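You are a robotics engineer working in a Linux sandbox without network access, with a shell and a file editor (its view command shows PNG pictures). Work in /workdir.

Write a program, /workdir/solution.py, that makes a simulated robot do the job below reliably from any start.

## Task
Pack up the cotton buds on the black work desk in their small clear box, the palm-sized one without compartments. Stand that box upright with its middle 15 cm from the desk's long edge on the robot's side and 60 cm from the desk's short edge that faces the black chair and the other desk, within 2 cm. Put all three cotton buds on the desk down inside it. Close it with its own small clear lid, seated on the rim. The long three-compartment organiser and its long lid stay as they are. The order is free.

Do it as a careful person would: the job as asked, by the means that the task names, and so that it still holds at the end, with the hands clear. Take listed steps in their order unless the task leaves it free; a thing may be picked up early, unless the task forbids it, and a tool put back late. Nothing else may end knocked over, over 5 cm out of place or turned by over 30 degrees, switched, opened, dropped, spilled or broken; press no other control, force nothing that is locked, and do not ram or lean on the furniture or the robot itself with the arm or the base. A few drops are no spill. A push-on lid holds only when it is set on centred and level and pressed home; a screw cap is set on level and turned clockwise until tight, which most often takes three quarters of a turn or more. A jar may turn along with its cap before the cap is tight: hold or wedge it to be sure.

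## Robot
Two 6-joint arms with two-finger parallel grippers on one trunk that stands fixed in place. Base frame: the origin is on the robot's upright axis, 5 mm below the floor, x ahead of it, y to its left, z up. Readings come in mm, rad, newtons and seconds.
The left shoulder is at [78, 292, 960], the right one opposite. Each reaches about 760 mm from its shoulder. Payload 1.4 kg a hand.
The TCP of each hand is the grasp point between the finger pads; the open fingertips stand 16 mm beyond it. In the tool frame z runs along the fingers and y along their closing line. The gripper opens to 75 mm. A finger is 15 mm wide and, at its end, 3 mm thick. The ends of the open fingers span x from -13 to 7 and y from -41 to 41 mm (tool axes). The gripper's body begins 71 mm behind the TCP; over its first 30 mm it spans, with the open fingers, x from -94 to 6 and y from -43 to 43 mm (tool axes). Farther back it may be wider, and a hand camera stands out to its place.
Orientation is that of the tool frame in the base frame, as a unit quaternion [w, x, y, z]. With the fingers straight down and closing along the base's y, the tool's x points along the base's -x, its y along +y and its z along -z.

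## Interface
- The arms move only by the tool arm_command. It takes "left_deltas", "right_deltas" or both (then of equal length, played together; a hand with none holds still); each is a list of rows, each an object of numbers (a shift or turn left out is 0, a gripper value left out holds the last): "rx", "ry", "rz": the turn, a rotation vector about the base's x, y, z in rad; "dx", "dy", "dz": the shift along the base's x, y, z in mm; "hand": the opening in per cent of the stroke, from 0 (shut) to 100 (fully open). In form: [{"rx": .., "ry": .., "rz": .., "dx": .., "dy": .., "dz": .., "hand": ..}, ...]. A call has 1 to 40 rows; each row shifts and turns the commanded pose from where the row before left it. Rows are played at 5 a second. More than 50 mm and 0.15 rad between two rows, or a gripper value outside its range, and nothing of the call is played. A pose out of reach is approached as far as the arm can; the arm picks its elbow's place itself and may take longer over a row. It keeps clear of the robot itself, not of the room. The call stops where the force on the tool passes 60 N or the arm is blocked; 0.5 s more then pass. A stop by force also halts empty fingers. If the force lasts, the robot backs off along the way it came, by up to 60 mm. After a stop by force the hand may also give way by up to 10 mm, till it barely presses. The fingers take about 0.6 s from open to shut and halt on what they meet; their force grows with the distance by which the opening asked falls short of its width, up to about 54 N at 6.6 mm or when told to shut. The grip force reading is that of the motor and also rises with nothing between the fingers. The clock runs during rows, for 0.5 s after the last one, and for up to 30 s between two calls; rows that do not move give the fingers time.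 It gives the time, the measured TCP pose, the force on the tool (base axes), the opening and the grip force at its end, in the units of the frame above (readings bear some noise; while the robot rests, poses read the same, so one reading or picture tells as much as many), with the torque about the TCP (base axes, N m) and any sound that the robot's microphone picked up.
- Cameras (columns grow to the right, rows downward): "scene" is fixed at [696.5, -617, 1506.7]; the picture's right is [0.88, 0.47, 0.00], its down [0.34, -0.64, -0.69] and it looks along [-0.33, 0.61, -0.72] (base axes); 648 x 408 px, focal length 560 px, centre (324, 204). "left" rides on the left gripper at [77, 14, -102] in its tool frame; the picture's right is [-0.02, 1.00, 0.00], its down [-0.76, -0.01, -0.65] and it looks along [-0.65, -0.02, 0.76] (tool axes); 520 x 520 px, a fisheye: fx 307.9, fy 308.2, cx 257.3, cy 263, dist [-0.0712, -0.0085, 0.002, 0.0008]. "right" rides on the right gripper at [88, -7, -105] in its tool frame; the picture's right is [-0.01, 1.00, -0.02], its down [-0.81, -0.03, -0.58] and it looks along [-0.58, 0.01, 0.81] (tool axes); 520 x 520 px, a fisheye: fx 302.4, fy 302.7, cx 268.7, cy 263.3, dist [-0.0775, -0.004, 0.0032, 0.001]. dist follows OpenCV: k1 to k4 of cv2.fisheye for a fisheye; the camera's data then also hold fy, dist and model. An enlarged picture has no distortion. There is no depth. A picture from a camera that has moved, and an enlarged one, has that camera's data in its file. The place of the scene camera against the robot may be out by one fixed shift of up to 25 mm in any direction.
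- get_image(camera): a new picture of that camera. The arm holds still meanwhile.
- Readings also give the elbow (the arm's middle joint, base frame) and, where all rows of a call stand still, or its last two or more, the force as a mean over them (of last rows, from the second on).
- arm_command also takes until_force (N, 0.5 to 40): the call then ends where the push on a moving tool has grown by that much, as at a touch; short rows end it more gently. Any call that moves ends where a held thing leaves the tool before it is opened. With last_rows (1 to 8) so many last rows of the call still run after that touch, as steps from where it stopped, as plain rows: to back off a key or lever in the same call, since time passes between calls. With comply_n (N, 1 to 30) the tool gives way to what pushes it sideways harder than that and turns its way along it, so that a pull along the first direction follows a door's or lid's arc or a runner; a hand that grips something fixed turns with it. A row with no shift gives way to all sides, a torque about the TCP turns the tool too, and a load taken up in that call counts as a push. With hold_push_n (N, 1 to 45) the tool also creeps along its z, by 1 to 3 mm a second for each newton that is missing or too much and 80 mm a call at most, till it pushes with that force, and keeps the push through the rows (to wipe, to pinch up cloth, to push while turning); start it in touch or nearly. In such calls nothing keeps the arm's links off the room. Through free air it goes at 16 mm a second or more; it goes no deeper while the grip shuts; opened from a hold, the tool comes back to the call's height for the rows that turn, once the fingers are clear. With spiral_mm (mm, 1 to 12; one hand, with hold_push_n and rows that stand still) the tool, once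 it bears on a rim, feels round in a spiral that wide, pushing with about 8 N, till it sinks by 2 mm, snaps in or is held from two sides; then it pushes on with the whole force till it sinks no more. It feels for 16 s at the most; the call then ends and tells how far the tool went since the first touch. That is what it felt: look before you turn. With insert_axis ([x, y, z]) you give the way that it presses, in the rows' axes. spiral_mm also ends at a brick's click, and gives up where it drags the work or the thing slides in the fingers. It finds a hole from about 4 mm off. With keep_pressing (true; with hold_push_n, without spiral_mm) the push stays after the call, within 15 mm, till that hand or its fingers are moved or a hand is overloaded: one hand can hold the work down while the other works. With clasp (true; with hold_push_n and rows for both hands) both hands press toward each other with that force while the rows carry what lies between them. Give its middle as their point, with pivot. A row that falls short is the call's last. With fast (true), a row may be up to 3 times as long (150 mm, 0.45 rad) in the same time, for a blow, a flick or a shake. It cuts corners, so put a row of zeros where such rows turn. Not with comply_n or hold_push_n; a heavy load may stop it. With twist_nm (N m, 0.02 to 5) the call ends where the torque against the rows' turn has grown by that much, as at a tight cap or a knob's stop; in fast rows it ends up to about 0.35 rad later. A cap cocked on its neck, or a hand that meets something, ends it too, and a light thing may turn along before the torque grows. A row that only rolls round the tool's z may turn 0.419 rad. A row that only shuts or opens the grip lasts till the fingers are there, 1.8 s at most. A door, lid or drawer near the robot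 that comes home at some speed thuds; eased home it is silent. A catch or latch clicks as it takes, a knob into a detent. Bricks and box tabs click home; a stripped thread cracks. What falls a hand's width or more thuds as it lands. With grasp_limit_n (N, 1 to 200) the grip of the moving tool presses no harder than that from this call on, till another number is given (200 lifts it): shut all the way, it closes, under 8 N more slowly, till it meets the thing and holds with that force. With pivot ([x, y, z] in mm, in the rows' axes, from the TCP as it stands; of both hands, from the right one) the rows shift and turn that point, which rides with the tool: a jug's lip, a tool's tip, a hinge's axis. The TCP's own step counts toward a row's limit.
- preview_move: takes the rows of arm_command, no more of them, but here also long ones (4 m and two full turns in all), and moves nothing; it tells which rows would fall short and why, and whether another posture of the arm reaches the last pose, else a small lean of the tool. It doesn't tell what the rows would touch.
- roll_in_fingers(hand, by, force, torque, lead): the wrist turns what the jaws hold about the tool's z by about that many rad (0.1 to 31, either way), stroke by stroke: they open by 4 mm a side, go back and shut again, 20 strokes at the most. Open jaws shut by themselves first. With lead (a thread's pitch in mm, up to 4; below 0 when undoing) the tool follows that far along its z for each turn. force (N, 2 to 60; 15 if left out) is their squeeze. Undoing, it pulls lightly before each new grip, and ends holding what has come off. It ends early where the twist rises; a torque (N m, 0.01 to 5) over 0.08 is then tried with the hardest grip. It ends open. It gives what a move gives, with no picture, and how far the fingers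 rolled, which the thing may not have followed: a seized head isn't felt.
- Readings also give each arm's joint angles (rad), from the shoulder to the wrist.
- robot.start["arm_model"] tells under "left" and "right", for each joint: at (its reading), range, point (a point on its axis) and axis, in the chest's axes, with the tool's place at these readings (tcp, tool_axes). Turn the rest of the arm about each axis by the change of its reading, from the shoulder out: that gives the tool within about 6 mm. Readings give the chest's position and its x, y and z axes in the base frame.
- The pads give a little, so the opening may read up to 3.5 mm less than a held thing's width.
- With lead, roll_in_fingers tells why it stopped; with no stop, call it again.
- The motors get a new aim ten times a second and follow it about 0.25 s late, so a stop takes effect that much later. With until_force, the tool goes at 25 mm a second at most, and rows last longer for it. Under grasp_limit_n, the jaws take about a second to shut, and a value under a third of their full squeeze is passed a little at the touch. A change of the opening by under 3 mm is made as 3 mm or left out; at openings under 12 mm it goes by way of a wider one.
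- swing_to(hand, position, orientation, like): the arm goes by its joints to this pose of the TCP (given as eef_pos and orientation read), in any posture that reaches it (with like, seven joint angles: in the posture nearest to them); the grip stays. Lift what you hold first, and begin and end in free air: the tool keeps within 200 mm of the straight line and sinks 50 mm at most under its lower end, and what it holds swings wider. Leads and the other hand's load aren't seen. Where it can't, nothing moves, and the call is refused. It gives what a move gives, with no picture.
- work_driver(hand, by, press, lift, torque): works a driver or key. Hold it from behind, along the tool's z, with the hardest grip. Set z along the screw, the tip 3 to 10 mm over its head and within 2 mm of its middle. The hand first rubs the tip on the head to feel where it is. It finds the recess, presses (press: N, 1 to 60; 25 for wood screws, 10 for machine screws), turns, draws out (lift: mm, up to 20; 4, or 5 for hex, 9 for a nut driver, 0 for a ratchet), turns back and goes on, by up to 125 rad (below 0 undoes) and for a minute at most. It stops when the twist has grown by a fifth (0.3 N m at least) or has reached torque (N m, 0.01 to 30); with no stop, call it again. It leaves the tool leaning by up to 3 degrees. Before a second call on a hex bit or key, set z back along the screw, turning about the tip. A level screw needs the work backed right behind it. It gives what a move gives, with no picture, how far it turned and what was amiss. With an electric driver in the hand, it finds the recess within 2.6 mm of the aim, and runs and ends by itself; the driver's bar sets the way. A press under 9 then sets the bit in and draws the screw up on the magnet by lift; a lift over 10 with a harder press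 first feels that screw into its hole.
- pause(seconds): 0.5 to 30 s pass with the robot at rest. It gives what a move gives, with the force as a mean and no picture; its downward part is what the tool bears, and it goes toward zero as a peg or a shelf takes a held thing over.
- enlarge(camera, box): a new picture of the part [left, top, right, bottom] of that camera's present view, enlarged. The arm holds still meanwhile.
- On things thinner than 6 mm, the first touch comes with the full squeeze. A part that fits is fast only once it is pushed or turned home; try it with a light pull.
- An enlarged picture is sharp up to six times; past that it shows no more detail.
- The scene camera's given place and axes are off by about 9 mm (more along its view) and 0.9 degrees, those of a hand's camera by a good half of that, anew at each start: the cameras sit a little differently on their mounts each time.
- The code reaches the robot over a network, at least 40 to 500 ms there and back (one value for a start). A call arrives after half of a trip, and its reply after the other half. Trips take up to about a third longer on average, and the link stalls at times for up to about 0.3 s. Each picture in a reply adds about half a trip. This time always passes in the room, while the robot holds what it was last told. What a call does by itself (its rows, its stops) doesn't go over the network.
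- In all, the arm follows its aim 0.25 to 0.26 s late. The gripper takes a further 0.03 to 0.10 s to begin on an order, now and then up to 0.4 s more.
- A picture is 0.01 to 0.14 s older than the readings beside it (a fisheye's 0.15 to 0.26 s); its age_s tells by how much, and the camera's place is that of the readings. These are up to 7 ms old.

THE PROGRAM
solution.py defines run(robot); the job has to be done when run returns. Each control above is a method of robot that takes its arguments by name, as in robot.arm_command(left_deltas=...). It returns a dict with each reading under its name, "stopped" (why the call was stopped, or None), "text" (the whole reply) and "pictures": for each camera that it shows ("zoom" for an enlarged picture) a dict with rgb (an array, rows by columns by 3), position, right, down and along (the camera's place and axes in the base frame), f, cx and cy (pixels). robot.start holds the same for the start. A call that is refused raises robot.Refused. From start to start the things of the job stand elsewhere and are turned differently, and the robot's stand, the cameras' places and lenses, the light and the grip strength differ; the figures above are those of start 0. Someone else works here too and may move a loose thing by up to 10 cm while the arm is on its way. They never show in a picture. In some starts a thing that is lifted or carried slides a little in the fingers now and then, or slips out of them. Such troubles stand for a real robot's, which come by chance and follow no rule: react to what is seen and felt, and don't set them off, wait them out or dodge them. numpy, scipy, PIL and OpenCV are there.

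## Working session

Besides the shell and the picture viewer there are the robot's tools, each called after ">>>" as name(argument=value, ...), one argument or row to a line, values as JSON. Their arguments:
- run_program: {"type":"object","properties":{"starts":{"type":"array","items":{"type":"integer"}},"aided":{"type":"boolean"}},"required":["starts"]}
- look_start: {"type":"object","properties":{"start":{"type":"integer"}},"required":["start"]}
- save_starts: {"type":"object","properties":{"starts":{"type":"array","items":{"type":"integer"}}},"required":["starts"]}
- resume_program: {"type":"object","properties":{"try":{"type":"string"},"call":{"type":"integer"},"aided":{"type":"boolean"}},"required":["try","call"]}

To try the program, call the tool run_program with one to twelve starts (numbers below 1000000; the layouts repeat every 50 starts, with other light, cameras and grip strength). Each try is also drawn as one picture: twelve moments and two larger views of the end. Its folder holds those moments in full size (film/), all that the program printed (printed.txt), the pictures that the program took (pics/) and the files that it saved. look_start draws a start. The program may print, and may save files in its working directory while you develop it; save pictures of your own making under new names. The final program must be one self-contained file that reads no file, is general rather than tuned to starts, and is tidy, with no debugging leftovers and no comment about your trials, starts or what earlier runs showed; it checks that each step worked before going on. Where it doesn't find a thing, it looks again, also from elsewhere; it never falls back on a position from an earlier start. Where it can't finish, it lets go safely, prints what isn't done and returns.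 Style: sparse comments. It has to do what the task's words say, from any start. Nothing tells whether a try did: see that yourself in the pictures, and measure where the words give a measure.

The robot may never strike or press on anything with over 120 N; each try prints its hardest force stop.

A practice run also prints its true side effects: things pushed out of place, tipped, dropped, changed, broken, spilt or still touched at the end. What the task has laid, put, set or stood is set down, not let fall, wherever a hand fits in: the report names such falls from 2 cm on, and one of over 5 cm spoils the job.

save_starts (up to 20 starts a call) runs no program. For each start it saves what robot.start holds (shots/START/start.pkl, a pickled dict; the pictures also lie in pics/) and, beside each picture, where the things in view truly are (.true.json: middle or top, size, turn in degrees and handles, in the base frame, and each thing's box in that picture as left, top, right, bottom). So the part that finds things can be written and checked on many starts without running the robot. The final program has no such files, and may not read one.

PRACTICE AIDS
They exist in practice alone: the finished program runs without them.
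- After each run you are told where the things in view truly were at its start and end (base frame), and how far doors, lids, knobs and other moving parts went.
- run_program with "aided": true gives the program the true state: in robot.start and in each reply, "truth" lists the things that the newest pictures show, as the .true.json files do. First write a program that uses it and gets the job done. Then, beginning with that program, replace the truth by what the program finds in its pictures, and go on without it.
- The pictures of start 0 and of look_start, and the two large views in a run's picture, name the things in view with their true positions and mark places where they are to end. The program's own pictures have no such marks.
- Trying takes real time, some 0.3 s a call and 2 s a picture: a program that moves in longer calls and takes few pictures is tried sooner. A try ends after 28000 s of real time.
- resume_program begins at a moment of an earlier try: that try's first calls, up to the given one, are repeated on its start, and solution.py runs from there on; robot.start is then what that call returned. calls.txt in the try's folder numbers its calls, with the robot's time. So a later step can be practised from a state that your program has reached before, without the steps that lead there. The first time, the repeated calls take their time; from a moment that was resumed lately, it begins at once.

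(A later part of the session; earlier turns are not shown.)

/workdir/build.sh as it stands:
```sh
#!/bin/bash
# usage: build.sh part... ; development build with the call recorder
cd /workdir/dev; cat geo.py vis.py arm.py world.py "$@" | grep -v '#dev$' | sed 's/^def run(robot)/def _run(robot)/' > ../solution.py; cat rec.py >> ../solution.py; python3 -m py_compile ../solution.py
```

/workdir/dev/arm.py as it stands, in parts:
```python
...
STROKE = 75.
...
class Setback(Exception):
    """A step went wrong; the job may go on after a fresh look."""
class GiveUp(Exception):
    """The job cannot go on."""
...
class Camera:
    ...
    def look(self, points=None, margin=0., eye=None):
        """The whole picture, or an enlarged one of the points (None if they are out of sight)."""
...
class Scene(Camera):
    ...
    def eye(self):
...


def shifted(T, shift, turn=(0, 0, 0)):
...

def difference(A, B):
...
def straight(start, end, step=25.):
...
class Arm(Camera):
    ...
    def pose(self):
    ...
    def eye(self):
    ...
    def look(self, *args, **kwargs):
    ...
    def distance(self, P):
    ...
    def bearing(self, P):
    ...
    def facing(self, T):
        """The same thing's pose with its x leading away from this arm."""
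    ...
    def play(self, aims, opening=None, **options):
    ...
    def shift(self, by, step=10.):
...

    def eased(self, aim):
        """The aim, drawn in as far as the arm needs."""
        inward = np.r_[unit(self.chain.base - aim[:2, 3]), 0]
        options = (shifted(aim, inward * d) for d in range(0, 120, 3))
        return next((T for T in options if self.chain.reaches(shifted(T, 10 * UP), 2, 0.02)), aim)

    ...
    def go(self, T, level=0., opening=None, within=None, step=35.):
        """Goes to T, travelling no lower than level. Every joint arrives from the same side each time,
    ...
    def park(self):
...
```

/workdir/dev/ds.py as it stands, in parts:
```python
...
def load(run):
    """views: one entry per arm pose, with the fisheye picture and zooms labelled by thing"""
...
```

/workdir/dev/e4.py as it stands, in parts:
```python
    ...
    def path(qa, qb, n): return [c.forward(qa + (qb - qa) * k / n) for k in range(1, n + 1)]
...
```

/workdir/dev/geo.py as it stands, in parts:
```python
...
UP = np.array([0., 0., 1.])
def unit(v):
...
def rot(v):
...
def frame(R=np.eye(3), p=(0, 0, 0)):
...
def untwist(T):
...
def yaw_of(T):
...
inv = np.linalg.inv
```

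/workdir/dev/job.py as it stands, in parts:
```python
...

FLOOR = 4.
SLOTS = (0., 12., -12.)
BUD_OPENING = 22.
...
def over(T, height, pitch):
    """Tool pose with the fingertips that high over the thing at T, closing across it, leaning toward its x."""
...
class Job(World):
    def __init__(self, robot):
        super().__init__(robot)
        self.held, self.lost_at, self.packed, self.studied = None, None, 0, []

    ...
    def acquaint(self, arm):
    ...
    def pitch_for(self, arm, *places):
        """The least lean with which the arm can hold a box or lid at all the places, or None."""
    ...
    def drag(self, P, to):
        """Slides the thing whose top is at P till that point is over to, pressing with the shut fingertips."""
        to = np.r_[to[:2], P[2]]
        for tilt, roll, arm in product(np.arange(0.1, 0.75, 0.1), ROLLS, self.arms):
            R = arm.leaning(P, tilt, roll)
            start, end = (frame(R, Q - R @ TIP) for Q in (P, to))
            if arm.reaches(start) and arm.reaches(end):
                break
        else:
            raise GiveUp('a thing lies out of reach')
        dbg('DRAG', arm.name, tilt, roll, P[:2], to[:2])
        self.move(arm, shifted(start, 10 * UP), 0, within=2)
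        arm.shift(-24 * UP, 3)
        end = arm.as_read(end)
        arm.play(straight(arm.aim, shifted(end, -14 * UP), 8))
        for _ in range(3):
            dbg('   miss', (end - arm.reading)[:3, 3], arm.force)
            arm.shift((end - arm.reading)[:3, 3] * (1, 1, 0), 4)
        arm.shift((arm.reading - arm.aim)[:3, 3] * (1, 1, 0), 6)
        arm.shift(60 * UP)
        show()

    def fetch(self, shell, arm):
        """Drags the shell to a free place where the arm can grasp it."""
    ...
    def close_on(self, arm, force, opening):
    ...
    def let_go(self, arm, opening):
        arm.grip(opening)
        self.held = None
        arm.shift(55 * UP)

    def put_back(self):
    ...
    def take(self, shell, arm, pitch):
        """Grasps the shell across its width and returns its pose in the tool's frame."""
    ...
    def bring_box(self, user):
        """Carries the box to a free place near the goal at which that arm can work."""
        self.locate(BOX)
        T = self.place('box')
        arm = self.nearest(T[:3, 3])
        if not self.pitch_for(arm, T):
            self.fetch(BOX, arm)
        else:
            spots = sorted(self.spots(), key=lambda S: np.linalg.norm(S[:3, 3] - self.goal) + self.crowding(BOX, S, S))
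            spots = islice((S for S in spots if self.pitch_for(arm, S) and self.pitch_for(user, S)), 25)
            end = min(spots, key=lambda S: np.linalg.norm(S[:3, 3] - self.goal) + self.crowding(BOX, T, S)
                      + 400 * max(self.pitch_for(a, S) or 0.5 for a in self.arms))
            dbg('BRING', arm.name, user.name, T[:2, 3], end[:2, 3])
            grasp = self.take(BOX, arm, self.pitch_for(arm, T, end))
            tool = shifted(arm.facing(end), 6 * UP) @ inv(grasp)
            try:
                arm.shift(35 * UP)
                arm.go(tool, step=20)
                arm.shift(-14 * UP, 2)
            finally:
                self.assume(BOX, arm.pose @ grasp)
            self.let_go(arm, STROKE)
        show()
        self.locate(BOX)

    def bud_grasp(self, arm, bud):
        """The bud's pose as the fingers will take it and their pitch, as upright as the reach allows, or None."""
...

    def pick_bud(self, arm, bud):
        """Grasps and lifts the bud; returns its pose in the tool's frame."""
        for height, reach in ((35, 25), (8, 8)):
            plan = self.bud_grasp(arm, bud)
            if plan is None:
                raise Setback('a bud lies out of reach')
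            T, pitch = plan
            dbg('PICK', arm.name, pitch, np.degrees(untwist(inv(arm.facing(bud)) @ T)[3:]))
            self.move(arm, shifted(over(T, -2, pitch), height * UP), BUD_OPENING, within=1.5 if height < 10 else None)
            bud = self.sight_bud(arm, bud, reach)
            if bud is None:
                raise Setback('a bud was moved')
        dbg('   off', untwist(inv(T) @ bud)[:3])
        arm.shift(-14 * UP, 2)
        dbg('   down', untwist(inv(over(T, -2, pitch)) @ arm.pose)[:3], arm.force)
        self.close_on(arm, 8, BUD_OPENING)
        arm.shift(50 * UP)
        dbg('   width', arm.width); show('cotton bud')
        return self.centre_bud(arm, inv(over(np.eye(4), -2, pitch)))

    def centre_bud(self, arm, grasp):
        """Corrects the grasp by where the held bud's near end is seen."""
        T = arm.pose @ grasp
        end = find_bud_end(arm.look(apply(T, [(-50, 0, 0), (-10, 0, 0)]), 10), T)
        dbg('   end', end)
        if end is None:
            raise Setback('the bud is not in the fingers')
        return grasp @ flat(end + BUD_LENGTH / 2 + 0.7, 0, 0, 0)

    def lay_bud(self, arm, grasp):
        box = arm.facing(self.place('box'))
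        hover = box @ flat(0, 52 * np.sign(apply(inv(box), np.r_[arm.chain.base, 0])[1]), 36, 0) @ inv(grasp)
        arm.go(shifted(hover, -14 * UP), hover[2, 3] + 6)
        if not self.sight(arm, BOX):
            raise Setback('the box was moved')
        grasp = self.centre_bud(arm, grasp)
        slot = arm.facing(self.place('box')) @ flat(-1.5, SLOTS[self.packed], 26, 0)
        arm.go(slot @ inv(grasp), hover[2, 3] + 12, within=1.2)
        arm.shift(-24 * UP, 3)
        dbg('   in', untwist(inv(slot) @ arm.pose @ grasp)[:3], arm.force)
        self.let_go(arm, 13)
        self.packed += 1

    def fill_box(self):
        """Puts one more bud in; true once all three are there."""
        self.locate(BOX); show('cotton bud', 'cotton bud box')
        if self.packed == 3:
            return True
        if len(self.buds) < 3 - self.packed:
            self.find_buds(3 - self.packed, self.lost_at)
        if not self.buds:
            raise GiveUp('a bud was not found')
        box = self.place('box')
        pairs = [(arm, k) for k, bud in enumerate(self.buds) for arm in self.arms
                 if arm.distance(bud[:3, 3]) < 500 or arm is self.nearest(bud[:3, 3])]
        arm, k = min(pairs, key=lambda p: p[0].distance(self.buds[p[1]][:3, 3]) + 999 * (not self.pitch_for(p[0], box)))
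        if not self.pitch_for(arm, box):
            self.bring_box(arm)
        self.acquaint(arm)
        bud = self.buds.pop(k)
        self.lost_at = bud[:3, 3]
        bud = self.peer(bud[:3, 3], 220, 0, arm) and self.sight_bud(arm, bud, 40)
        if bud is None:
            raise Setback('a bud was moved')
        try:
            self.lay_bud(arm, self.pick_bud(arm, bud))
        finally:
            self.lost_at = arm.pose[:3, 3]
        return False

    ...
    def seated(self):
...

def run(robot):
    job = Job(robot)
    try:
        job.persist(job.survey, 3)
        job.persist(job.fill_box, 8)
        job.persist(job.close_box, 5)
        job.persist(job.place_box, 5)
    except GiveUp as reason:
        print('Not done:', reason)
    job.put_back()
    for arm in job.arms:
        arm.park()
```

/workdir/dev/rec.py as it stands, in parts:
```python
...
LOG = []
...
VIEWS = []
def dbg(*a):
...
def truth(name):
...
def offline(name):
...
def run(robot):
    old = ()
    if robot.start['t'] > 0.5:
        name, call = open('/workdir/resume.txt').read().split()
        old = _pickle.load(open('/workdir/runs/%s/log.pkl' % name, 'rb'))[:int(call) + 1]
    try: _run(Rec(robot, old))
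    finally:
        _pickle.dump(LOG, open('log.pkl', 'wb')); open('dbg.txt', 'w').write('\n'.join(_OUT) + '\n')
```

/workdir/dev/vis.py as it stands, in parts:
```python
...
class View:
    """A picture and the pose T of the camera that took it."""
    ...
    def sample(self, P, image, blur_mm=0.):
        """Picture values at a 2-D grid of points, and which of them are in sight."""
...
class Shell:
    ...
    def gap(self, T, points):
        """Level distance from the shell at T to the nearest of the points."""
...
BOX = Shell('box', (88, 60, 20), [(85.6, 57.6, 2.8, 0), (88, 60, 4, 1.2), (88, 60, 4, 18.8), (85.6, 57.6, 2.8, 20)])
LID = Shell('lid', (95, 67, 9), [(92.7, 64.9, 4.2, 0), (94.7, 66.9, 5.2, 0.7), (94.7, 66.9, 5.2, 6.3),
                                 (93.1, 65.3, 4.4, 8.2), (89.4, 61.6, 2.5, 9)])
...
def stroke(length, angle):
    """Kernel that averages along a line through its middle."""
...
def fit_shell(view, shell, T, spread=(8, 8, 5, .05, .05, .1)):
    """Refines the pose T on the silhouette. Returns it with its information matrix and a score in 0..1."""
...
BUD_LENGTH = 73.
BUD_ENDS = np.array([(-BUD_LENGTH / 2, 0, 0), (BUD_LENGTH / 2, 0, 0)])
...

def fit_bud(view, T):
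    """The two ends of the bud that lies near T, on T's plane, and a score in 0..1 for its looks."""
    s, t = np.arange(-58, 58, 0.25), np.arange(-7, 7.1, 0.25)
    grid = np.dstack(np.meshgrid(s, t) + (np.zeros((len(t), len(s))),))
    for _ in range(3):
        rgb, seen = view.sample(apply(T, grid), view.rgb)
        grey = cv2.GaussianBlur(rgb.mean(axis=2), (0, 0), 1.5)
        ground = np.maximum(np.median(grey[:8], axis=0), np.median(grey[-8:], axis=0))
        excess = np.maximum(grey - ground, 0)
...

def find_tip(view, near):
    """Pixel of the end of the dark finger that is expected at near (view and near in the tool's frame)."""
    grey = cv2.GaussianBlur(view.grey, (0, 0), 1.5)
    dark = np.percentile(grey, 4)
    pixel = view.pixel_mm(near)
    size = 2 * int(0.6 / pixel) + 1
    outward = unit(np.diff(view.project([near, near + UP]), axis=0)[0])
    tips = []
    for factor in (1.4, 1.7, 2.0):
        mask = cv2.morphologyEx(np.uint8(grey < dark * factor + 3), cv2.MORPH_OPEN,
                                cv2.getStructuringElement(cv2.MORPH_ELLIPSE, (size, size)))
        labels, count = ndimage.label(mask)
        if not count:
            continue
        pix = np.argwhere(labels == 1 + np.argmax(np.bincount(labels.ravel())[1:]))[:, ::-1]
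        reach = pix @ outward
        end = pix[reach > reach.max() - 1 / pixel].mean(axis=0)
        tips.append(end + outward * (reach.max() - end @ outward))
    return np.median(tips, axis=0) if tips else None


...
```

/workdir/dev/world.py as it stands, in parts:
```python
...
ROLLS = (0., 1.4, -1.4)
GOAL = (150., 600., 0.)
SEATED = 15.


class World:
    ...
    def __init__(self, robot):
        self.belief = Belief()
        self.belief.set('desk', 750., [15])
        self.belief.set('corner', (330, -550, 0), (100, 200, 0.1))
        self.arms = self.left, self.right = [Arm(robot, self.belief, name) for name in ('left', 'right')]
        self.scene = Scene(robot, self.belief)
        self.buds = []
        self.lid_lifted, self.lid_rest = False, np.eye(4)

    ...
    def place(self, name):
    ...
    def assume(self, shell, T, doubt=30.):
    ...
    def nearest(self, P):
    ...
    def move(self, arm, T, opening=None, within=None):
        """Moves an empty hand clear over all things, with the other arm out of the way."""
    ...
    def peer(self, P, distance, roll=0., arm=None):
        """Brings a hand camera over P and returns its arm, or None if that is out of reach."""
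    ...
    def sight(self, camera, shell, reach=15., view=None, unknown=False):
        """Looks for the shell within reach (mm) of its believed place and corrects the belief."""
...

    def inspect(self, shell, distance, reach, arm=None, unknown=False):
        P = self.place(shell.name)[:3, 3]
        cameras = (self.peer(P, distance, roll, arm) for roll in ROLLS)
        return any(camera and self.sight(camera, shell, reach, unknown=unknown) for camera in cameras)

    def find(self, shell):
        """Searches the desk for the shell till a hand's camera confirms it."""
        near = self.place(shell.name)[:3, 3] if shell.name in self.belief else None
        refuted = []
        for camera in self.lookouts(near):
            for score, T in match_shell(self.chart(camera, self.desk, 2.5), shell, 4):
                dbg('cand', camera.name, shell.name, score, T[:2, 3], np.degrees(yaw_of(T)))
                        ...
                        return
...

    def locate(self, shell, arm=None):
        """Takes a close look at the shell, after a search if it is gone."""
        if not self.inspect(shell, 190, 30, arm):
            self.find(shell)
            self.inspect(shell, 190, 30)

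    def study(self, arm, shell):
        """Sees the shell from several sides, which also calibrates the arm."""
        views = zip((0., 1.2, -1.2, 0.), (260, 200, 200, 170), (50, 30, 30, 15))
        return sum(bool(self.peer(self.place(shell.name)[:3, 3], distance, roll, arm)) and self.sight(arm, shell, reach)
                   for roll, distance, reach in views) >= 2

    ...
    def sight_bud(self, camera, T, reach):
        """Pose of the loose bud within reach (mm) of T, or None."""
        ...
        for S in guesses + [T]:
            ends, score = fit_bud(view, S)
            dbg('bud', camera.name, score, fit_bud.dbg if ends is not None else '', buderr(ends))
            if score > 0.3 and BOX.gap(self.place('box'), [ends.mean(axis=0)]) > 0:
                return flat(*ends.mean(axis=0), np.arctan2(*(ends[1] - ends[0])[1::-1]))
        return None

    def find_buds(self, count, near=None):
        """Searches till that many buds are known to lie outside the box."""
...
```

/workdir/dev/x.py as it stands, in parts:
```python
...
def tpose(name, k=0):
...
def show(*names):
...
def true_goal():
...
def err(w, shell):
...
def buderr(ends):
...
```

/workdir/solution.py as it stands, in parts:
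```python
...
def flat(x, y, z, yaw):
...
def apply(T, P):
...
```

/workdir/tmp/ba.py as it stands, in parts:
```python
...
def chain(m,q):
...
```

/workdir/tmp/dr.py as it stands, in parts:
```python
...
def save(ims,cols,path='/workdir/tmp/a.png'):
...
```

```bash
cd /workdir; cat > tmp/last.sh <<'E'
#!/bin/bash
d=$(ls -d /workdir/runs/${2:-*} | tail -1); echo $d; awk -v n=${1:-0} -v m=${3:-9999} '{i=substr($1,2)+0; if(i>=n && i<=m) print}' $d/dbg.txt | grep -v -e "] go " -e "] tip " | sed 's/np.float[0-9]*//g; s/\(\.[0-9][0-9]\)[0-9]*/\1/g; s/  */ /g' | cut -c1-200
E
tmp/last.sh 108 019_start13 | grep -v misfit; tmp/last.sh 100 019_start0 140 | grep -v misfit; python3 tmp/lm.py 019_start0 4 0.33 $(python3 - <<'E'
import pickle
L=pickle.load(open('/workdir/runs/019_start0/log.pkl','rb'))
print(*[i for i,l in enumerate(L) if l[0]=='enlarge' and (46<=i<=66 or 88<=i<=97)])
E
)
```

```text
/workdir/runs/019_start13
[109] in [ 0.74 -0.28 -18.93] [-1.3 1.5 2.9]
[114] see right box 0.92 [-0.31 2.27] [-0. -0. 0.03]
[114] moved 5.26
[114] TRUE bud [374.0, -84.0, 755.0] 0.0 0 [753.0, 757.0]
[114] TRUE bud [372.0, -93.0, 755.0] 0.0 60 [752.0, 758.0]
[114] TRUE bud [375.0, -109.0, 755.0] 180.0 0 [753.0, 757.0]
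[114] TRUE bud box [375.0, -96.0, 759.0] 0.0 0 [749.0, 769.0]
[116] see right lid 0.88 [-0.41 1.32] [-1.01 0.33 -0.38]
[118] see right box 0.91 [ 0.07 -0.13] [0.2 0.04 0.07]
[120] see right lid 0.78 [-0.36 -0.88] [-0.5 0.21 -0.02]
[123] TAKE lid right 0.1 66.6 [ 1.45 1.09 18.23] [-2.1 -0.2 2.4]
[126] HELD 0.64 [ 0. 1.05 -0.17 -0.49 0.09 -0.04]
[126] see right box 0.84 [0.67 0.41] [-0.12 -0.02 0.1 ]
[131] ON [ 0.62 -0.05 19.61 0.05 0.33 0.08] [-0.1 -0.6 9.2]
[131] TRUE bud box [375.0, -97.0, 759.0] 0.0 0 [749.0, 769.0]
[131] TRUE bud box lid [376.0, -97.0, 771.0] 1.0 3 [763.0, 778.0]
[134] HELD 0.64 [-0.2 -0.02 -2.75 -0.16 3.08 0.09]
[134] see right box 0.72 [-6.93 -4.68] [-0.09 -0.13 0.12]
[141] ON [ 0.37 0.01 16.39 0.01 -0.19 0.1 ] [-1.4 -1.1 9.2]
[141] TRUE bud box [368.0, -101.0, 759.0] 1.0 0 [749.0, 769.0]
[141] TRUE bud box lid [368.0, -101.0, 771.0] 1.0 3 [763.0, 778.0]
[145] see right lid 0.87 [-2.39 -0.72] [16.7 -0.33 1.75]
[145] moved 1.48
[145] TRUE bud box [366.0, -103.0, 759.0] 1.0 0 [749.0, 769.0]
[145] TRUE bud box lid [367.0, -103.0, 770.0] 2.0 2 [764.0, 776.0]
[147] PRESS [ 0.74 0.37 35.37] [-5.3 -2.9 33.6]
[150] see right lid 0.88 [0.3 0.42] [15.23 -0.29 0.2 ]
[150] moved 1.48
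[150] TRUE bud box [367.0, -102.0, 759.0] 1.0 0 [749.0, 769.0]
[150] TRUE bud box lid [367.0, -102.0, 768.0] 2.0 0 [764.0, 773.0]
[150] GOAL [ -85.49 -161.71 15.23] [ 0.39 -4.54]
[150] DRAG left 0.1 1.4 [ 368.81 -102.15] [454.31 59.56]
[155] miss [-4.63 18.65 0.33] [ 1.5 -2.9 4.8]
[156] miss [-5.23 -0.15 0.33] [ 4.3 -3.7 5.2]
[157] miss [-4.43 -0.25 0.53] [ 4.9 -2.4 6.2]
[160] TRUE bud box [456.0, 60.0, 759.0] 3.0 0 [749.0, 769.0]
[160] TRUE bud box lid [457.0, 60.0, 768.0] 3.0 0 [764.0, 773.0]
[162] see left lid 0.71 [3.75 1.09] [15.42 -1.39 -0.67]
[162] moved 1.48
[162] GOAL [ 3.75 1.09 15.42] [ 0.39 -4.54]
/workdir/runs/019_start0
[100] bud left 1.0 ((74.0), (2.67), (0.20), (111.21)) [ 0.77 -1.33]
[102] bud left 1.0 ((74.25), (2.59), (0.18), (110.84)) [ 1.27 -0.91]
[102] PICK left 0.15 [0. 0. 0.]
[104] bud left 1.0 ((74.0), (2.08), (0.18), (111.92)) [ 1.02 -0.81]
[104] PICK left 0.15 [0. 0. 0.]
[106] bud left 0.0 
[106] bud left 0.0 
[106] bud left 0.0 
[106] bud left 0.0 
[106] SETBACK a bud was moved
[109] see right box 0.83 [ 0.01 -0.1 ] [-0. 0.16 0.12]
[109] TRUE bud [407.0, 264.0, 757.0] -177.0 0 [755.0, 759.0]
[109] TRUE bud [449.0, -7.0, 761.0] -177.0 60 [758.0, 764.0]
[109] TRUE bud [514.0, 349.0, 757.0] 104.0 0 [755.0, 759.0]
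[109] TRUE bud box [448.0, -7.0, 765.0] 3.0 0 [755.0, 775.0]
[112] budcand 0.78 [408. 262.38]
[113] bud left 1.0 ((74.25), (2.70), (0.21), (122.01)) [ 0.85 -1.52]
[115] bud left 1.0 ((74.25), (2.50), (0.19), (103.25)) [ 1.23 -1.02]
[115] PICK left 0.15 [ 0. 0. -0.]
[117] bud left 1.0 ((74.25), (2.14), (0.19), (103.61)) [ 1.23 -0.69]
[117] PICK left 0.15 [0. 0. 0.]
[119] bud left 0.0 
[119] bud left 0.0 
[119] bud left 0.0 
[119] bud left 0.0 
[119] SETBACK a bud was moved
[122] see right box 0.82 [ 0.14 -0.02] [-0.22 0.06 0.13]
[122] TRUE bud [407.0, 264.0, 757.0] -177.0 0 [755.0, 759.0]
[122] TRUE bud [449.0, -7.0, 761.0] -177.0 60 [758.0, 764.0]
[122] TRUE bud [514.0, 349.0, 757.0] 104.0 0 [755.0, 759.0]
[122] TRUE bud box [448.0, -7.0, 765.0] 3.0 0 [755.0, 775.0]
[125] budcand 0.79 [402. 261.49]
[126] bud left 1.0 ((74.5), (2.68), (0.20), (118.45)) [ 1. -1.36]
[128] bud left 1.0 ((74.5), (2.66), (0.18), (108.10)) [ 1.37 -0.96]
[128] PICK left 0.15 [ 0. 0. -0.]
[130] bud left 1.0 ((74.0), (2.18), (0.18), (114.65)) [ 0.87 -0.85]
[130] PICK left 0.15 [0. 0. 0.]
[132] bud left 0.0 
[132] bud left 0.0 
[132] bud left 0.0 
[132] bud left 0.0 
[132] SETBACK a bud was moved
[135] see right box 0.85 [-0.38 0.12] [-0. 0.08 0.15]
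[135] TRUE bud [407.0, 264.0, 757.0] -177.0 0 [755.0, 759.0]
[135] TRUE bud [449.0, -7.0, 761.0] -177.0 60 [758.0, 764.0]
[135] TRUE bud [514.0, 349.0, 757.0] 104.0 0 [755.0, 759.0]
[135] TRUE bud box [448.0, -7.0, 765.0] 3.0 0 [755.0, 775.0]
[138] budcand 0.81 [405. 262.28]
[139] bud left 1.0 ((74.25), (2.68), (0.20), (112.59)) [ 0.9 -1.25]
```

View /workdir/tmp/a.png

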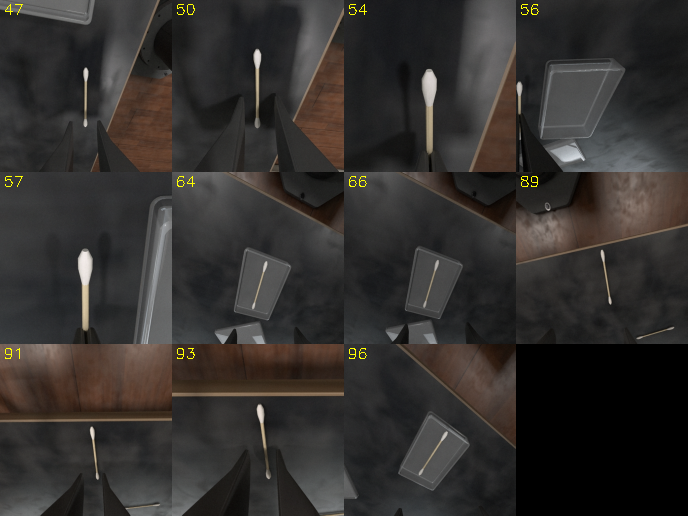

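```bash
cd /workdir && cat > tmp/rp.py <<'E'
# replay a run with its own solution, cache the views
import sys,pickle,os,importlib.util
sys.path[:0]=['/workdir/dev','/workdir/tmp']
def views(run,upto=None):
    import vis
    c=f'/tmp/views_{run}.pkl'
    if not os.path.exists(c):
        f=f'/workdir/runs/{run}/views.pkl'
        if os.path.exists(f): V=pickle.load(open(f,'rb'))
        else:
            spec=importlib.util.spec_from_file_location('sol',f'/workdir/runs/{run}/solution.py'); m=importlib.util.module_from_spec(spec); spec.loader.exec_module(m)
            m.offline(run); V={i:v.T for i,v in m.VIEWS}
        pickle.dump(V,open(c,'wb'))
    V=pickle.load(open(c,'rb')); L=pickle.load(open(f'/workdir/runs/{run}/log.pkl','rb'))
    return {i:vis.View(list(L[i][2]['pictures'].values())[0],T) for i,T in V.items()},L
E
python3 - <<'E'
s=open('/workdir/dev/rec.py').read()
s=s.replace("_pickle.dump(LOG, open('log.pkl', 'wb'));","_pickle.dump(LOG, open('log.pkl', 'wb')); _pickle.dump({i: v.T for i, v in VIEWS}, open('views.pkl', 'wb'));")
open('/workdir/dev/rec.py','w').write(s)
E
cat > tmp/b1.py <<'E'
from rp import *
from vis import *
from dr import save
V,L=views('019_start0'); ims=[]
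for i in (93,):
    v=V[i]; T=flat(408,263,755.8,np.radians(3))
    s, t = np.arange(-58, 58, 0.125), np.arange(-14, 14.1, 0.125)
    grid = np.dstack(np.meshgrid(s, t) + (np.zeros((len(t), len(s))),))
    rgb,seen=v.sample(apply(T,grid),v.rgb); ims.append(np.uint8(rgb[:,:,::-1]*seen[...,None])); ims.append(np.uint8(v.rgb[:,:,::-1]))
    print(fit_bud(v,T))
save(ims,1)
E
cd tmp; time python3 b1.py; ls -la ../runs/019_start0/log.pkl; python3 - <<'E'
import pickle
L=pickle.load(open('/workdir/runs/019_start0/log.pkl','rb')); print([(l[0],list(l[2].get('pictures',{}))) for l in L[46:50]])
E
```

```text
Not done: a bud was moved
(None, 0.0)
-rw-r--r-- 1 agent agent 64613691 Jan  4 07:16 ../runs/019_start0/log.pkl
[('arm_command', []), ('enlarge', ['zoom']), ('arm_command', []), ('arm_command', [])]
real	0m40.186s
user	0m40.880s
sys	0m1.223s
```

View /workdir/tmp/a.png

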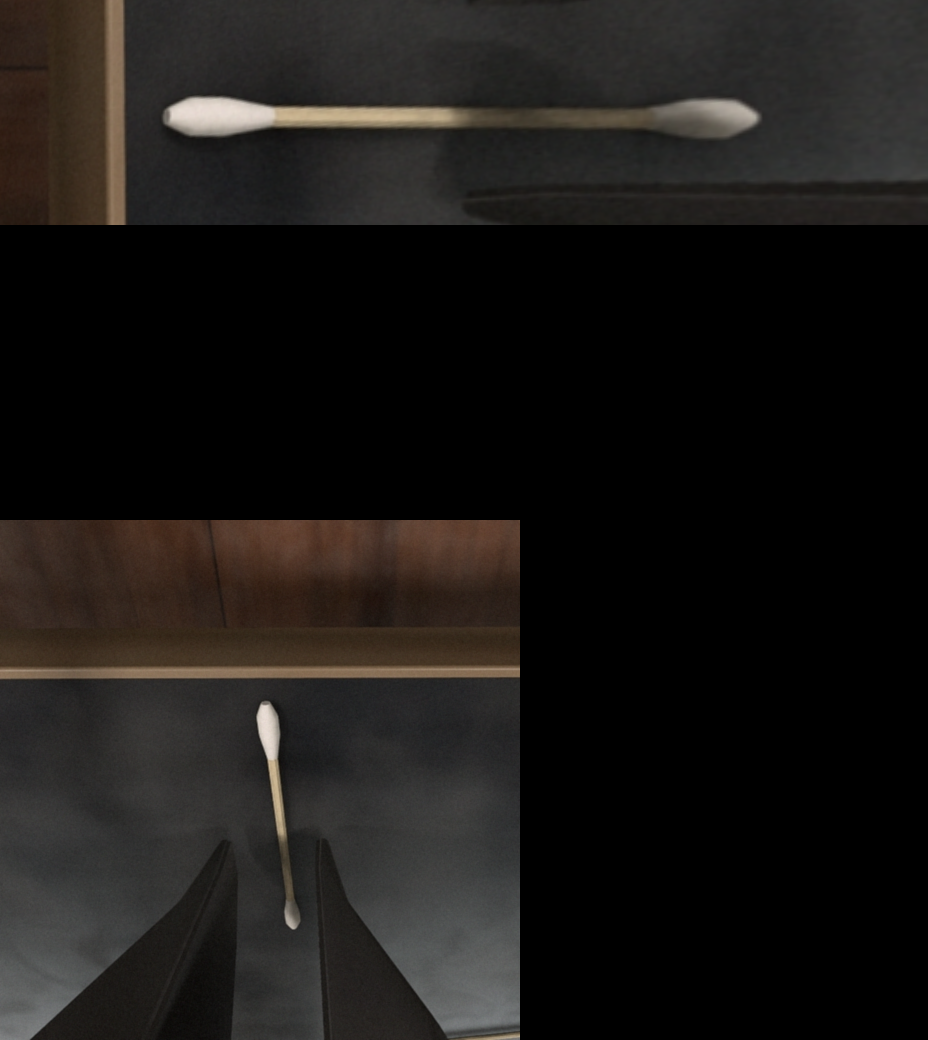

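```bash
cd /workdir && python3 tmp/lm.py 019_start13 3 0.85 $(python3 - <<'E'
import pickle,re
o=[int(re.match(r'\[(\d+)',l).group(1)) for l in open('/workdir/runs/019_start13/dbg.txt') if 'see right box' in l]
print(*[i for i in o if 60<i<115],126,145,150)
E
)
```

```text
(no output)
```

View /workdir/tmp/a.png

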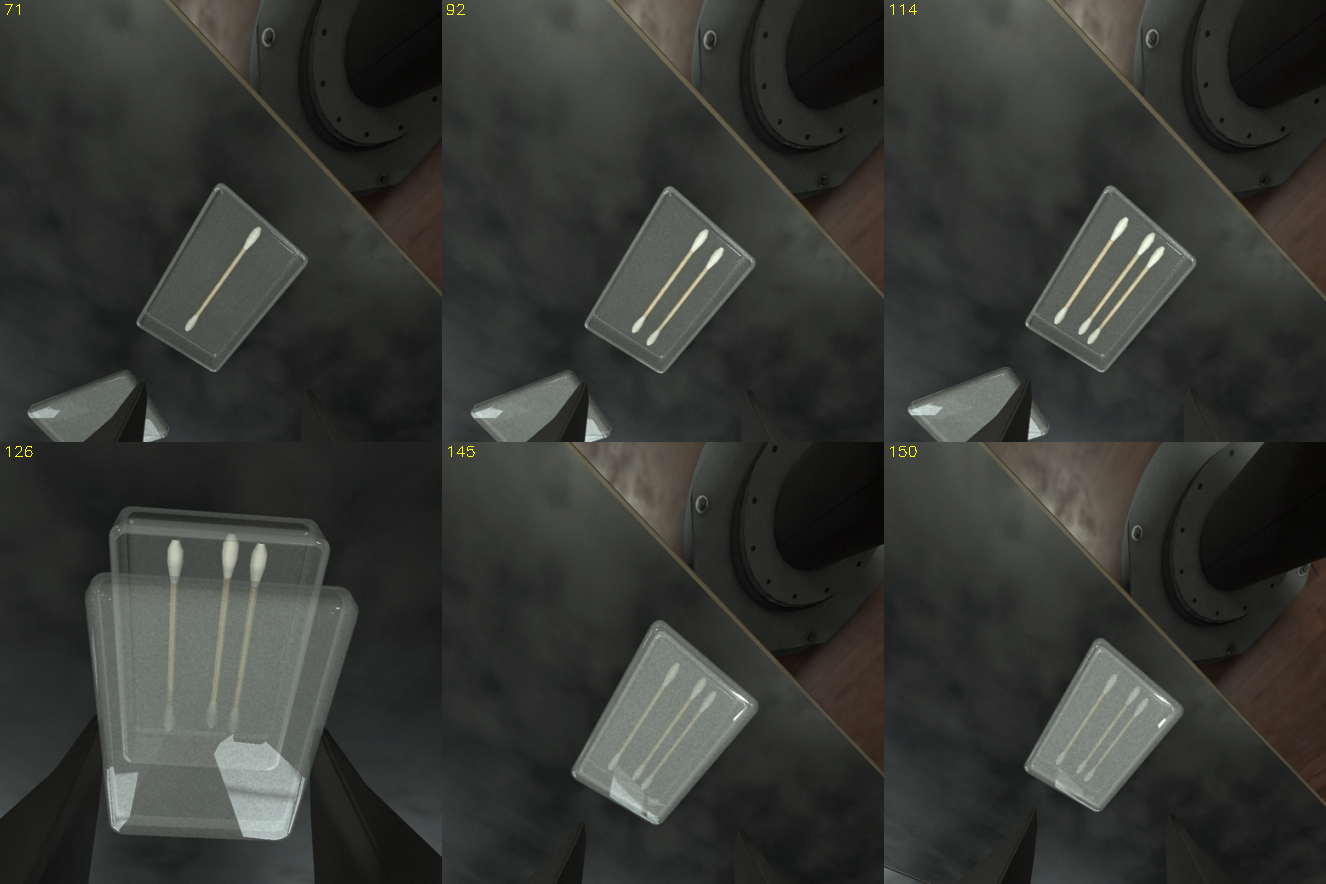

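```bash
cd /workdir && python3 - <<'E'
s=open('dev/vis.py').read()
a=s.index("def fit_bud(view, T):"); b=s.index("def find_tip(")
s=s[:a]+'''def patch(view, T, s, t):
    """Brightness and warmth of colour on T's plane, at s along its x (columns) and t along its y (rows)."""
    rgb, seen = view.sample(apply(T, np.dstack(np.meshgrid(s, t, 0.))), view.rgb)
    rgb = cv2.GaussianBlur(rgb, (0, 0), 1.5)
    return rgb.mean(axis=2), np.log((rgb[..., 0] + 15) / (rgb[..., 2] + 15)), seen


def over_ground(strip):
    return np.maximum(strip - np.maximum(np.median(strip[:8], axis=0), np.median(strip[-8:], axis=0)), 0)


def run_through(mask, k):
    labels, _ = ndimage.label(ndimage.binary_closing(mask, np.ones(7)))
    return (labels == labels[k]) & (labels > 0)


def fit_bud(view, T):
    """Pose of the bud that lies near T, on T's plane, and a score in 0..1 for its looks."""
    s, t = np.arange(-58, 58, 0.25), np.arange(-7, 7.1, 0.25)
    for _ in range(3):
        grey, warmth, seen = patch(view, T, s, t)
        excess = over_ground(np.sqrt(grey))
        height = excess[abs(t) < 4].max(axis=0)
        typical = np.median(height[abs(s) < 25])
        run = run_through(height > 0.33 * typical, len(s) // 2)
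        if typical < 0.6 or run.sum() < 160:
            return T, 0.
        mass = np.maximum(excess - 0.4 * height, 0)[:, run] + 1e-9
        slope, offset = np.polyfit(s[run], t @ mass / mass.sum(axis=0), 1)
        a, b = s[run][[0, -1]]
        T = T @ flat((a + b) / 2, offset + slope * (a + b) / 2, 0, np.arctan(slope))
    if not seen[len(t) // 2, (s > a - 2) & (s < b + 2)].all():
        return T, 0.
    width, core = excess.sum(axis=0) / (height + 1e-6), warmth[abs(t) < 0.8].mean(axis=0)
    heads, stick = [abs(s - c) < 2.5 for c in (a + 6.5, b - 6.5)], abs(s - (a + b) / 2) < 15
    thicker = min(width[h].mean() for h in heads) / np.median(width[stick])
    paler = np.median(core[stick]) - max(core[h].mean() for h in heads)
    fit_bud.dbg = b - a, thicker, paler, typical
    marks = (1.4 - abs(b - a - BUD_LENGTH - 2) / 12, (thicker - 1) / 0.3, 0.4 + paler / 0.1)
    return T, float(np.prod(np.clip(marks, 0, 1)))


def find_bud_end(view, T):
    """Where on T's x axis the bright stroke ends that runs from T toward -x, or None without a stroke."""
    s, t = np.arange(-62, -8, 0.25), np.arange(-9, 9.1, 0.25)
    height = over_ground(np.sqrt(patch(view, T, s, t)[0]))[abs(t) < 5].max(axis=0)
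    typical = np.median(height[s > -22])
    run = run_through(height > 0.4 * typical, np.searchsorted(s, -15))
    dbg('   stick', typical)
    return s[run][0] if run.any() and typical > 0.9 else None


def buds_within(view, T):
    """Poses of the buds on the plane T of the box's floor, told by their wooden sticks."""
    s, t = np.arange(-38, 38, 0.3), np.arange(-28, 28, 0.3)
    _, warmth, _ = patch(view, T, s, t)
    wood = np.dstack(np.meshgrid(s, t))[warmth > np.median(warmth) + 0.08]
    left, found = wood, []
    while len(left) > 500 and len(found) < 3:
        votes = []
        for yaw in np.radians(np.arange(-60, 61, 1.5)):
            counts = np.histogram(left @ (-np.sin(yaw), np.cos(yaw)), np.arange(-30, 30, 0.3))[0]
            counts = np.convolve(counts, np.ones(9), 'same')
            votes.append((counts.max(), yaw, 0.3 * counts.argmax() - 29.85))
        count, yaw, offset = max(votes)
        dbg('   wood', count, np.degrees(yaw), offset)
        if count < 500:
            break
        along, across = rot(UP * yaw)[:2, :2].T
        middle = np.percentile(wood[abs(wood @ across - offset) < 1] @ along, (4, 96)).mean()
        found.append(T @ flat(*(middle * along + offset * across), 0, yaw))
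        left = left[abs(left @ across - offset) > 2]
    return found


'''+s[b:]
open('dev/vis.py','w').write(s)

s=open('dev/world.py').read()
s=s.replace('''            ends, score = fit_bud(view, S)
            dbg('bud', camera.name, score, fit_bud.dbg if ends is not None else '', buderr(ends))
            if score > 0.3 and BOX.gap(self.place('box'), [ends.mean(axis=0)]) > 0:
                return flat(*ends.mean(axis=0), np.arctan2(*(ends[1] - ends[0])[1::-1]))
''','''            fit_bud.dbg = ''
            S, score = fit_bud(view, S)
            dbg('bud', camera.name, score, fit_bud.dbg, buderr(apply(S, BUD_ENDS)))
            if score > 0.3 and BOX.gap(self.place('box'), [S[:3, 3]]) > 0:
                return S
''')
s=s.replace("SEATED = 15.\n","FLOOR, SEATED = 4., 15.\n")
s=s.replace("        self.buds = []\n        self.lid_lifted","        self.buds, self.packed = [], []\n        self.lid_lifted")
s+='''
    def count_packed(self, arm=None):
        """Looks into the box and notes the buds that lie down in it. Returns those that stick out."""
        arm = self.locate(BOX, arm)
        box = self.place('box')
        buds = buds_within(arm.look(apply(box, BOX.points), 4), shifted(box, (FLOOR + 2) * UP))
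        inside = [np.all(abs(apply(inv(box) @ T, BUD_ENDS)[:, :2]) < BOX.size[:2] / 2 - 0.5) for T in buds]
        self.packed = [T for T, ok in zip(buds, inside) if ok]
        dbg('PACKED', inside, [untwist(inv(box) @ T)[[0, 1, 5]] for T in buds]); show('cotton bud', 'cotton bud box')
        return [T for T, ok in zip(buds, inside) if not ok]

    def lid_top(self):
        """Height over the desk of the lid's highest lower corner, and that corner."""
        corners = apply(self.place('lid'), LID.footprint)
        corner = corners[corners[:, 2].argmax()]
        return corner[2] - self.desk, corner

    def lid_seated(self):
        heights = []
        for roll in ROLLS:
            arm = self.peer(self.place('lid')[:3, 3], 190, roll)
            if arm and self.sight(arm, LID, 6) and self.lid_rest[2, 3] > 0:
                heights.append(self.lid_top()[0])
                dbg('SEAT', heights); show()
                if heights[0] < SEATED + 1.8:
                    break
        return bool(heights) and np.median(heights) < SEATED + 2.8
'''
a=s.index("    def inspect("); b=s.index("    def find(")
s=s[:a]+'''    def inspect(self, shell, distance, reach, arm=None, unknown=False):
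        """Tries to sight the shell from several sides; returns the arm that saw it, or None."""
        P = self.place(shell.name)[:3, 3]
        arms = (self.peer(P, distance, roll, arm) for roll in ROLLS)
        return next((a for a in arms if a and self.sight(a, shell, reach, unknown=unknown)), None)

'''+s[b:]
a=s.index("    def locate("); b=s.index("    def study(")
s=s[:a]+'''    def locate(self, shell, arm=None):
        """Takes a close look at the shell, after a search if it is gone. Returns the arm that looks at it."""
        if seer := self.inspect(shell, 190, 22, arm):
            return seer
        self.find(shell)
        if seer := self.inspect(shell, 190, 22) or self.inspect(shell, 280, 22):
            return seer
        raise Setback(f'the {shell.name} was lost from sight')

'''+s[b:]
open('dev/world.py','w').write(s)

s=open('dev/arm.py').read()
s=s.replace('''    def eased(self, aim):''','''    def lift(self, height):
        """Rises after a way down. The first step only takes up the joints' friction, which would draw the hand in."""
        slack = 6 * np.r_[unit(self.aim[:2, 3] - self.chain.base), 0] + 15 * UP
        start = self.eased(shifted(self.aim, slack + UP * max(0, self.reading[2, 3] - self.aim[2, 3])))
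        way = straight(self.aim, start, 12) + straight(start, self.eased(shifted(start, height * UP)), 10)
        r0 = self.reading  #dbg
        self.play(way + way[-1:])
        dbg('   lift', height, rot(-UP * self.bearing(r0[:3, 3])) @ (self.reading - r0)[:3, 3], np.degrees(rot(-UP * self.bearing(r0[:3, 3])) @ difference(self.reading, r0)[3:]))

    def eased(self, aim):''')
open('dev/arm.py','w').write(s)

s=open('dev/job.py').read()
s=s.replace("FLOOR = 4.\nSLOTS = (0., 12., -12.)","SLOTS = (10., -10., 0.)")
s=s.replace("self.held, self.lost_at, self.packed, self.studied = None, None, 0, []","self.held = self.lost_at = self.worker = None\n        self.studied, self.presses = [], 0")
s=s.replace("        arm.shift(60 * UP)\n        show()","        arm.lift(25)\n        show()")
s=s.replace("        arm.shift(55 * UP)\n","        arm.lift(35)\n")
s=s.replace("                arm.shift(35 * UP)\n","                arm.lift(12)\n")
a=s.index("    def pick_bud("); b=s.index("    def centre_bud(")
s=s[:a]+'''    def pick_bud(self, arm, bud):
        """Grasps and lifts the bud; returns its pose in the tool's frame."""
        plan = self.bud_grasp(arm, bud)
        if plan is None:
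            P, outward = bud[:3, 3] - 2 * UP, np.r_[unit(bud[:2, 3] - arm.chain.base), 0]
            self.drag(P + 12 * outward, P - 60 * outward)
            raise Setback('a bud lay out of reach')
        T, pitch = plan
        opening = 13 if BOX.gap(self.place('box'), [bud[:3, 3]]) < 22 else 22
        dbg('PICK', arm.name, pitch, np.degrees(untwist(inv(arm.facing(bud)) @ T)[3:]))
        self.move(arm, shifted(over(T, -2, pitch), 35 * UP), opening)
        seen = self.sight_bud(arm, bud, 20)
        if seen is not None:
            if abs(seen[:2, 0] @ bud[:2, 0]) < 0.99:
                raise Setback('a bud was moved')
            T = frame(T[:3, :3], seen[:3, 3])
        self.move(arm, shifted(over(T, -2, pitch), 8 * UP), within=1.5)
        arm.shift(-14 * UP, 2)
        dbg('   down', untwist(inv(over(T, -2, pitch)) @ arm.pose)[:3], arm.force)
        self.close_on(arm, 8, opening)
        arm.lift(22)
        dbg('   width', arm.width); show('cotton bud')
        return self.centre_bud(arm, inv(over(np.eye(4), -2, pitch)))

'''+s[b:]
a=s.index("    def lay_bud("); b=s.index("def run(robot)")
s=s[:a]+'''    def lay_bud(self, arm, grasp):
        box = arm.facing(self.place('box'))
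        taken = np.array([apply(inv(box), T[:3, 3])[1] for T in self.packed])
        slot = max(SLOTS, key=lambda y: abs(taken - y).min(initial=99))
        beside = box @ flat(0, 55 * np.sign(apply(inv(box), np.r_[arm.chain.base, 0])[1]), 22, 0) @ inv(grasp)
        arm.go(beside)
        if not self.sight(arm, BOX):
            raise Setback('the box was moved')
        grasp = self.centre_bud(arm, grasp)
        T = arm.facing(self.place('box')) @ flat(-1.5, slot, 26, 0)
        arm.go(T @ inv(grasp), beside[2, 3] + 26, within=1.2)
        arm.shift(-24 * UP, 3)
        dbg('   in', untwist(inv(T) @ arm.pose @ grasp)[:3], arm.force)
        self.let_go(arm, 13)

    def fill_box(self):
        """Puts one more bud in; true once all three are seen to lie in the box."""
        sticking_out = self.count_packed(self.worker)
        if len(self.packed) == 3:
            return True
        if not sticking_out and len(self.buds) < 3 - len(self.packed):
            self.find_buds(3 - len(self.packed), self.lost_at)
        buds = sticking_out or self.buds
        if not buds:
            raise GiveUp('a bud was not found')
        box = self.place('box')
        pairs = [(arm, k) for k, bud in enumerate(buds) for arm in self.arms
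                 if arm.distance(bud[:3, 3]) < 500 or arm is self.nearest(bud[:3, 3])]
        arm, k = min(pairs, key=lambda p: p[0].distance(buds[p[1]][:3, 3]) + 999 * (not self.pitch_for(p[0], box)))
        if not self.pitch_for(arm, box):
            self.worker = None
            self.bring_box(arm)
            return False
        self.acquaint(arm)
        bud = buds.pop(k)
        self.worker, self.lost_at = arm, bud[:3, 3]
        if not sticking_out:
            bud = self.inspect_bud(arm, bud)
        grasp = self.pick_bud(arm, bud)
        try:
            self.lay_bud(arm, grasp)
        finally:
            self.lost_at = arm.pose[:3, 3]
        return False

    def inspect_bud(self, arm, bud):
        for roll in ROLLS:
            if self.peer(bud[:3, 3], 220, roll, arm) and (seen := self.sight_bud(arm, bud, 35)) is not None:
                return seen
        raise Setback('a bud was moved')

    def set_lid_on(self, arm, grasp):
        """Centres the held lid on the box, both seen in one picture, and pushes it lightly on."""
        arm.lift(self.desk + 28 - (arm.pose @ grasp)[2, 3])
        hover = arm.facing(self.place('box')) @ flat(10, 0, 36, 0) @ inv(grasp)
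        arm.go(hover, hover[2, 3] + 8)
        self.assume(BOX, self.place('box'), 5)
        view = arm.look(np.vstack([apply(arm.pose @ grasp, LID.points), apply(self.place('box'), BOX.points)]), 10)
        S, _, score = fit_shell(view, LID, fit_shell(view, LID, arm.pose @ grasp)[0])
        dbg('HELD', score, untwist(inv(arm.pose @ grasp) @ S) * (1, 1, 1, 57, 57, 57))
        grasp = arm.eye_mount @ inv(view.T) @ S
        if not self.sight(arm, BOX, view=view):
            raise Setback('the box was moved')
        box = arm.facing(self.place('box'))
        arm.go(box @ flat(0, 0, 24, 0) @ inv(grasp), within=0.4)
        arm.shift(-15 * UP, 2)
        dbg('ON', untwist(inv(box) @ arm.pose @ grasp) * (1, 1, 1, 57, 57, 57), arm.force); show()

    def press_lid(self, arm):
        """Presses on the lid's middle, or, the second time, harder and toward its highest corner."""
        lid = arm.facing(self.place('lid'))
        P = lid[:3, 3] + 0.4 * self.presses * (self.lid_top()[1] - lid[:3, 3])
        T = flat(*P[:2], self.desk, yaw_of(lid))
        self.move(arm, over(T, 38, self.pitch_for(arm, T) or 0.5), 30, within=2)
        arm.shift(-(72 + 25 * self.presses) * UP, 4)
        dbg('PRESS', untwist(inv(T) @ arm.pose)[:3], arm.force)
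        self.presses += 1
        arm.lift(25)

    def close_box(self):
        """Takes the next step toward a closed box; true once the lid is pressed home and seen to be seated."""
        self.locate(LID); show()
        lid = self.place('lid')
        arm = self.nearest(lid[:3, 3])
        level = lid[2, 2] > np.cos(0.12)
        if lid[2, 3] < self.desk + SEATED - 3 or not level:
            self.presses = 0
            self.locate(BOX)
            if not self.pitch_for(arm, self.place('box')):
                self.bring_box(arm)
                return False
            self.acquaint(arm)
        elif self.presses and self.lid_seated():
            return True
        elif self.presses < 2 and self.lid_top()[0] - lid[2, 3] + self.desk < 9 and \\
                not 5 < np.linalg.norm((lid - self.place('box'))[:2, 3]) < 30:
            self.press_lid(arm)
            return False
        pitch = self.pitch_for(arm, lid, self.place('box'))
        if not pitch or not level:
            self.fetch(LID, arm)
            return False
        grasp = self.take(LID, arm, pitch)
        self.lid_lifted, self.presses = True, 0
        try:
            self.set_lid_on(arm, grasp)
        finally:
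            self.assume(LID, arm.pose @ grasp)
        self.let_go(arm, STROKE)
        return False

    def place_box(self):
        self.locate(LID)
        P = self.place('lid')[:3, 3]
        dbg('GOAL', P - self.goal, err(self, None))
        if np.linalg.norm((P - self.goal)[:2]) < 7:
            return True
        self.drag(P + LID.size[2] * UP, self.goal)
        self.assume(LID, frame(self.place('lid')[:3, :3], self.goal))
        return False


'''+s[b:]
s=s.replace("job.fill_box, 8","job.fill_box, 12").replace("job.close_box, 5","job.close_box, 12")
s=s.replace("""    for arm in job.arms:
        arm.park()
""","""    for arm in job.arms:
        arm.park()
    verdict(job)  #dbg
""")
open('dev/job.py','w').write(s)
E
cat >> dev/x.py <<'E'
def verdict(job):
    if not truth('work desk'): return
    job.scene.look(); B, Ld = truth('cotton bud box')[0], truth('cotton bud box lid')[0]; T = tpose('cotton bud box')
    n = sum(BOX.gap(T, [t['centre']]) == 0 for t in truth('cotton bud'))
    print('VERDICT goal', (T[:2, 3] - true_goal()).round(), 'buds', n, 'lid', np.subtract(Ld['centre'], B['centre']), Ld['tilt'], 'setbacks', sum('SETBACK' in l for l in _OUT), 'sets', sum('] ON' in l for l in _OUT), 'presses', sum('PRESS' in l for l in _OUT))
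E
./build.sh x.py job.py
```

```text
(no output)
```

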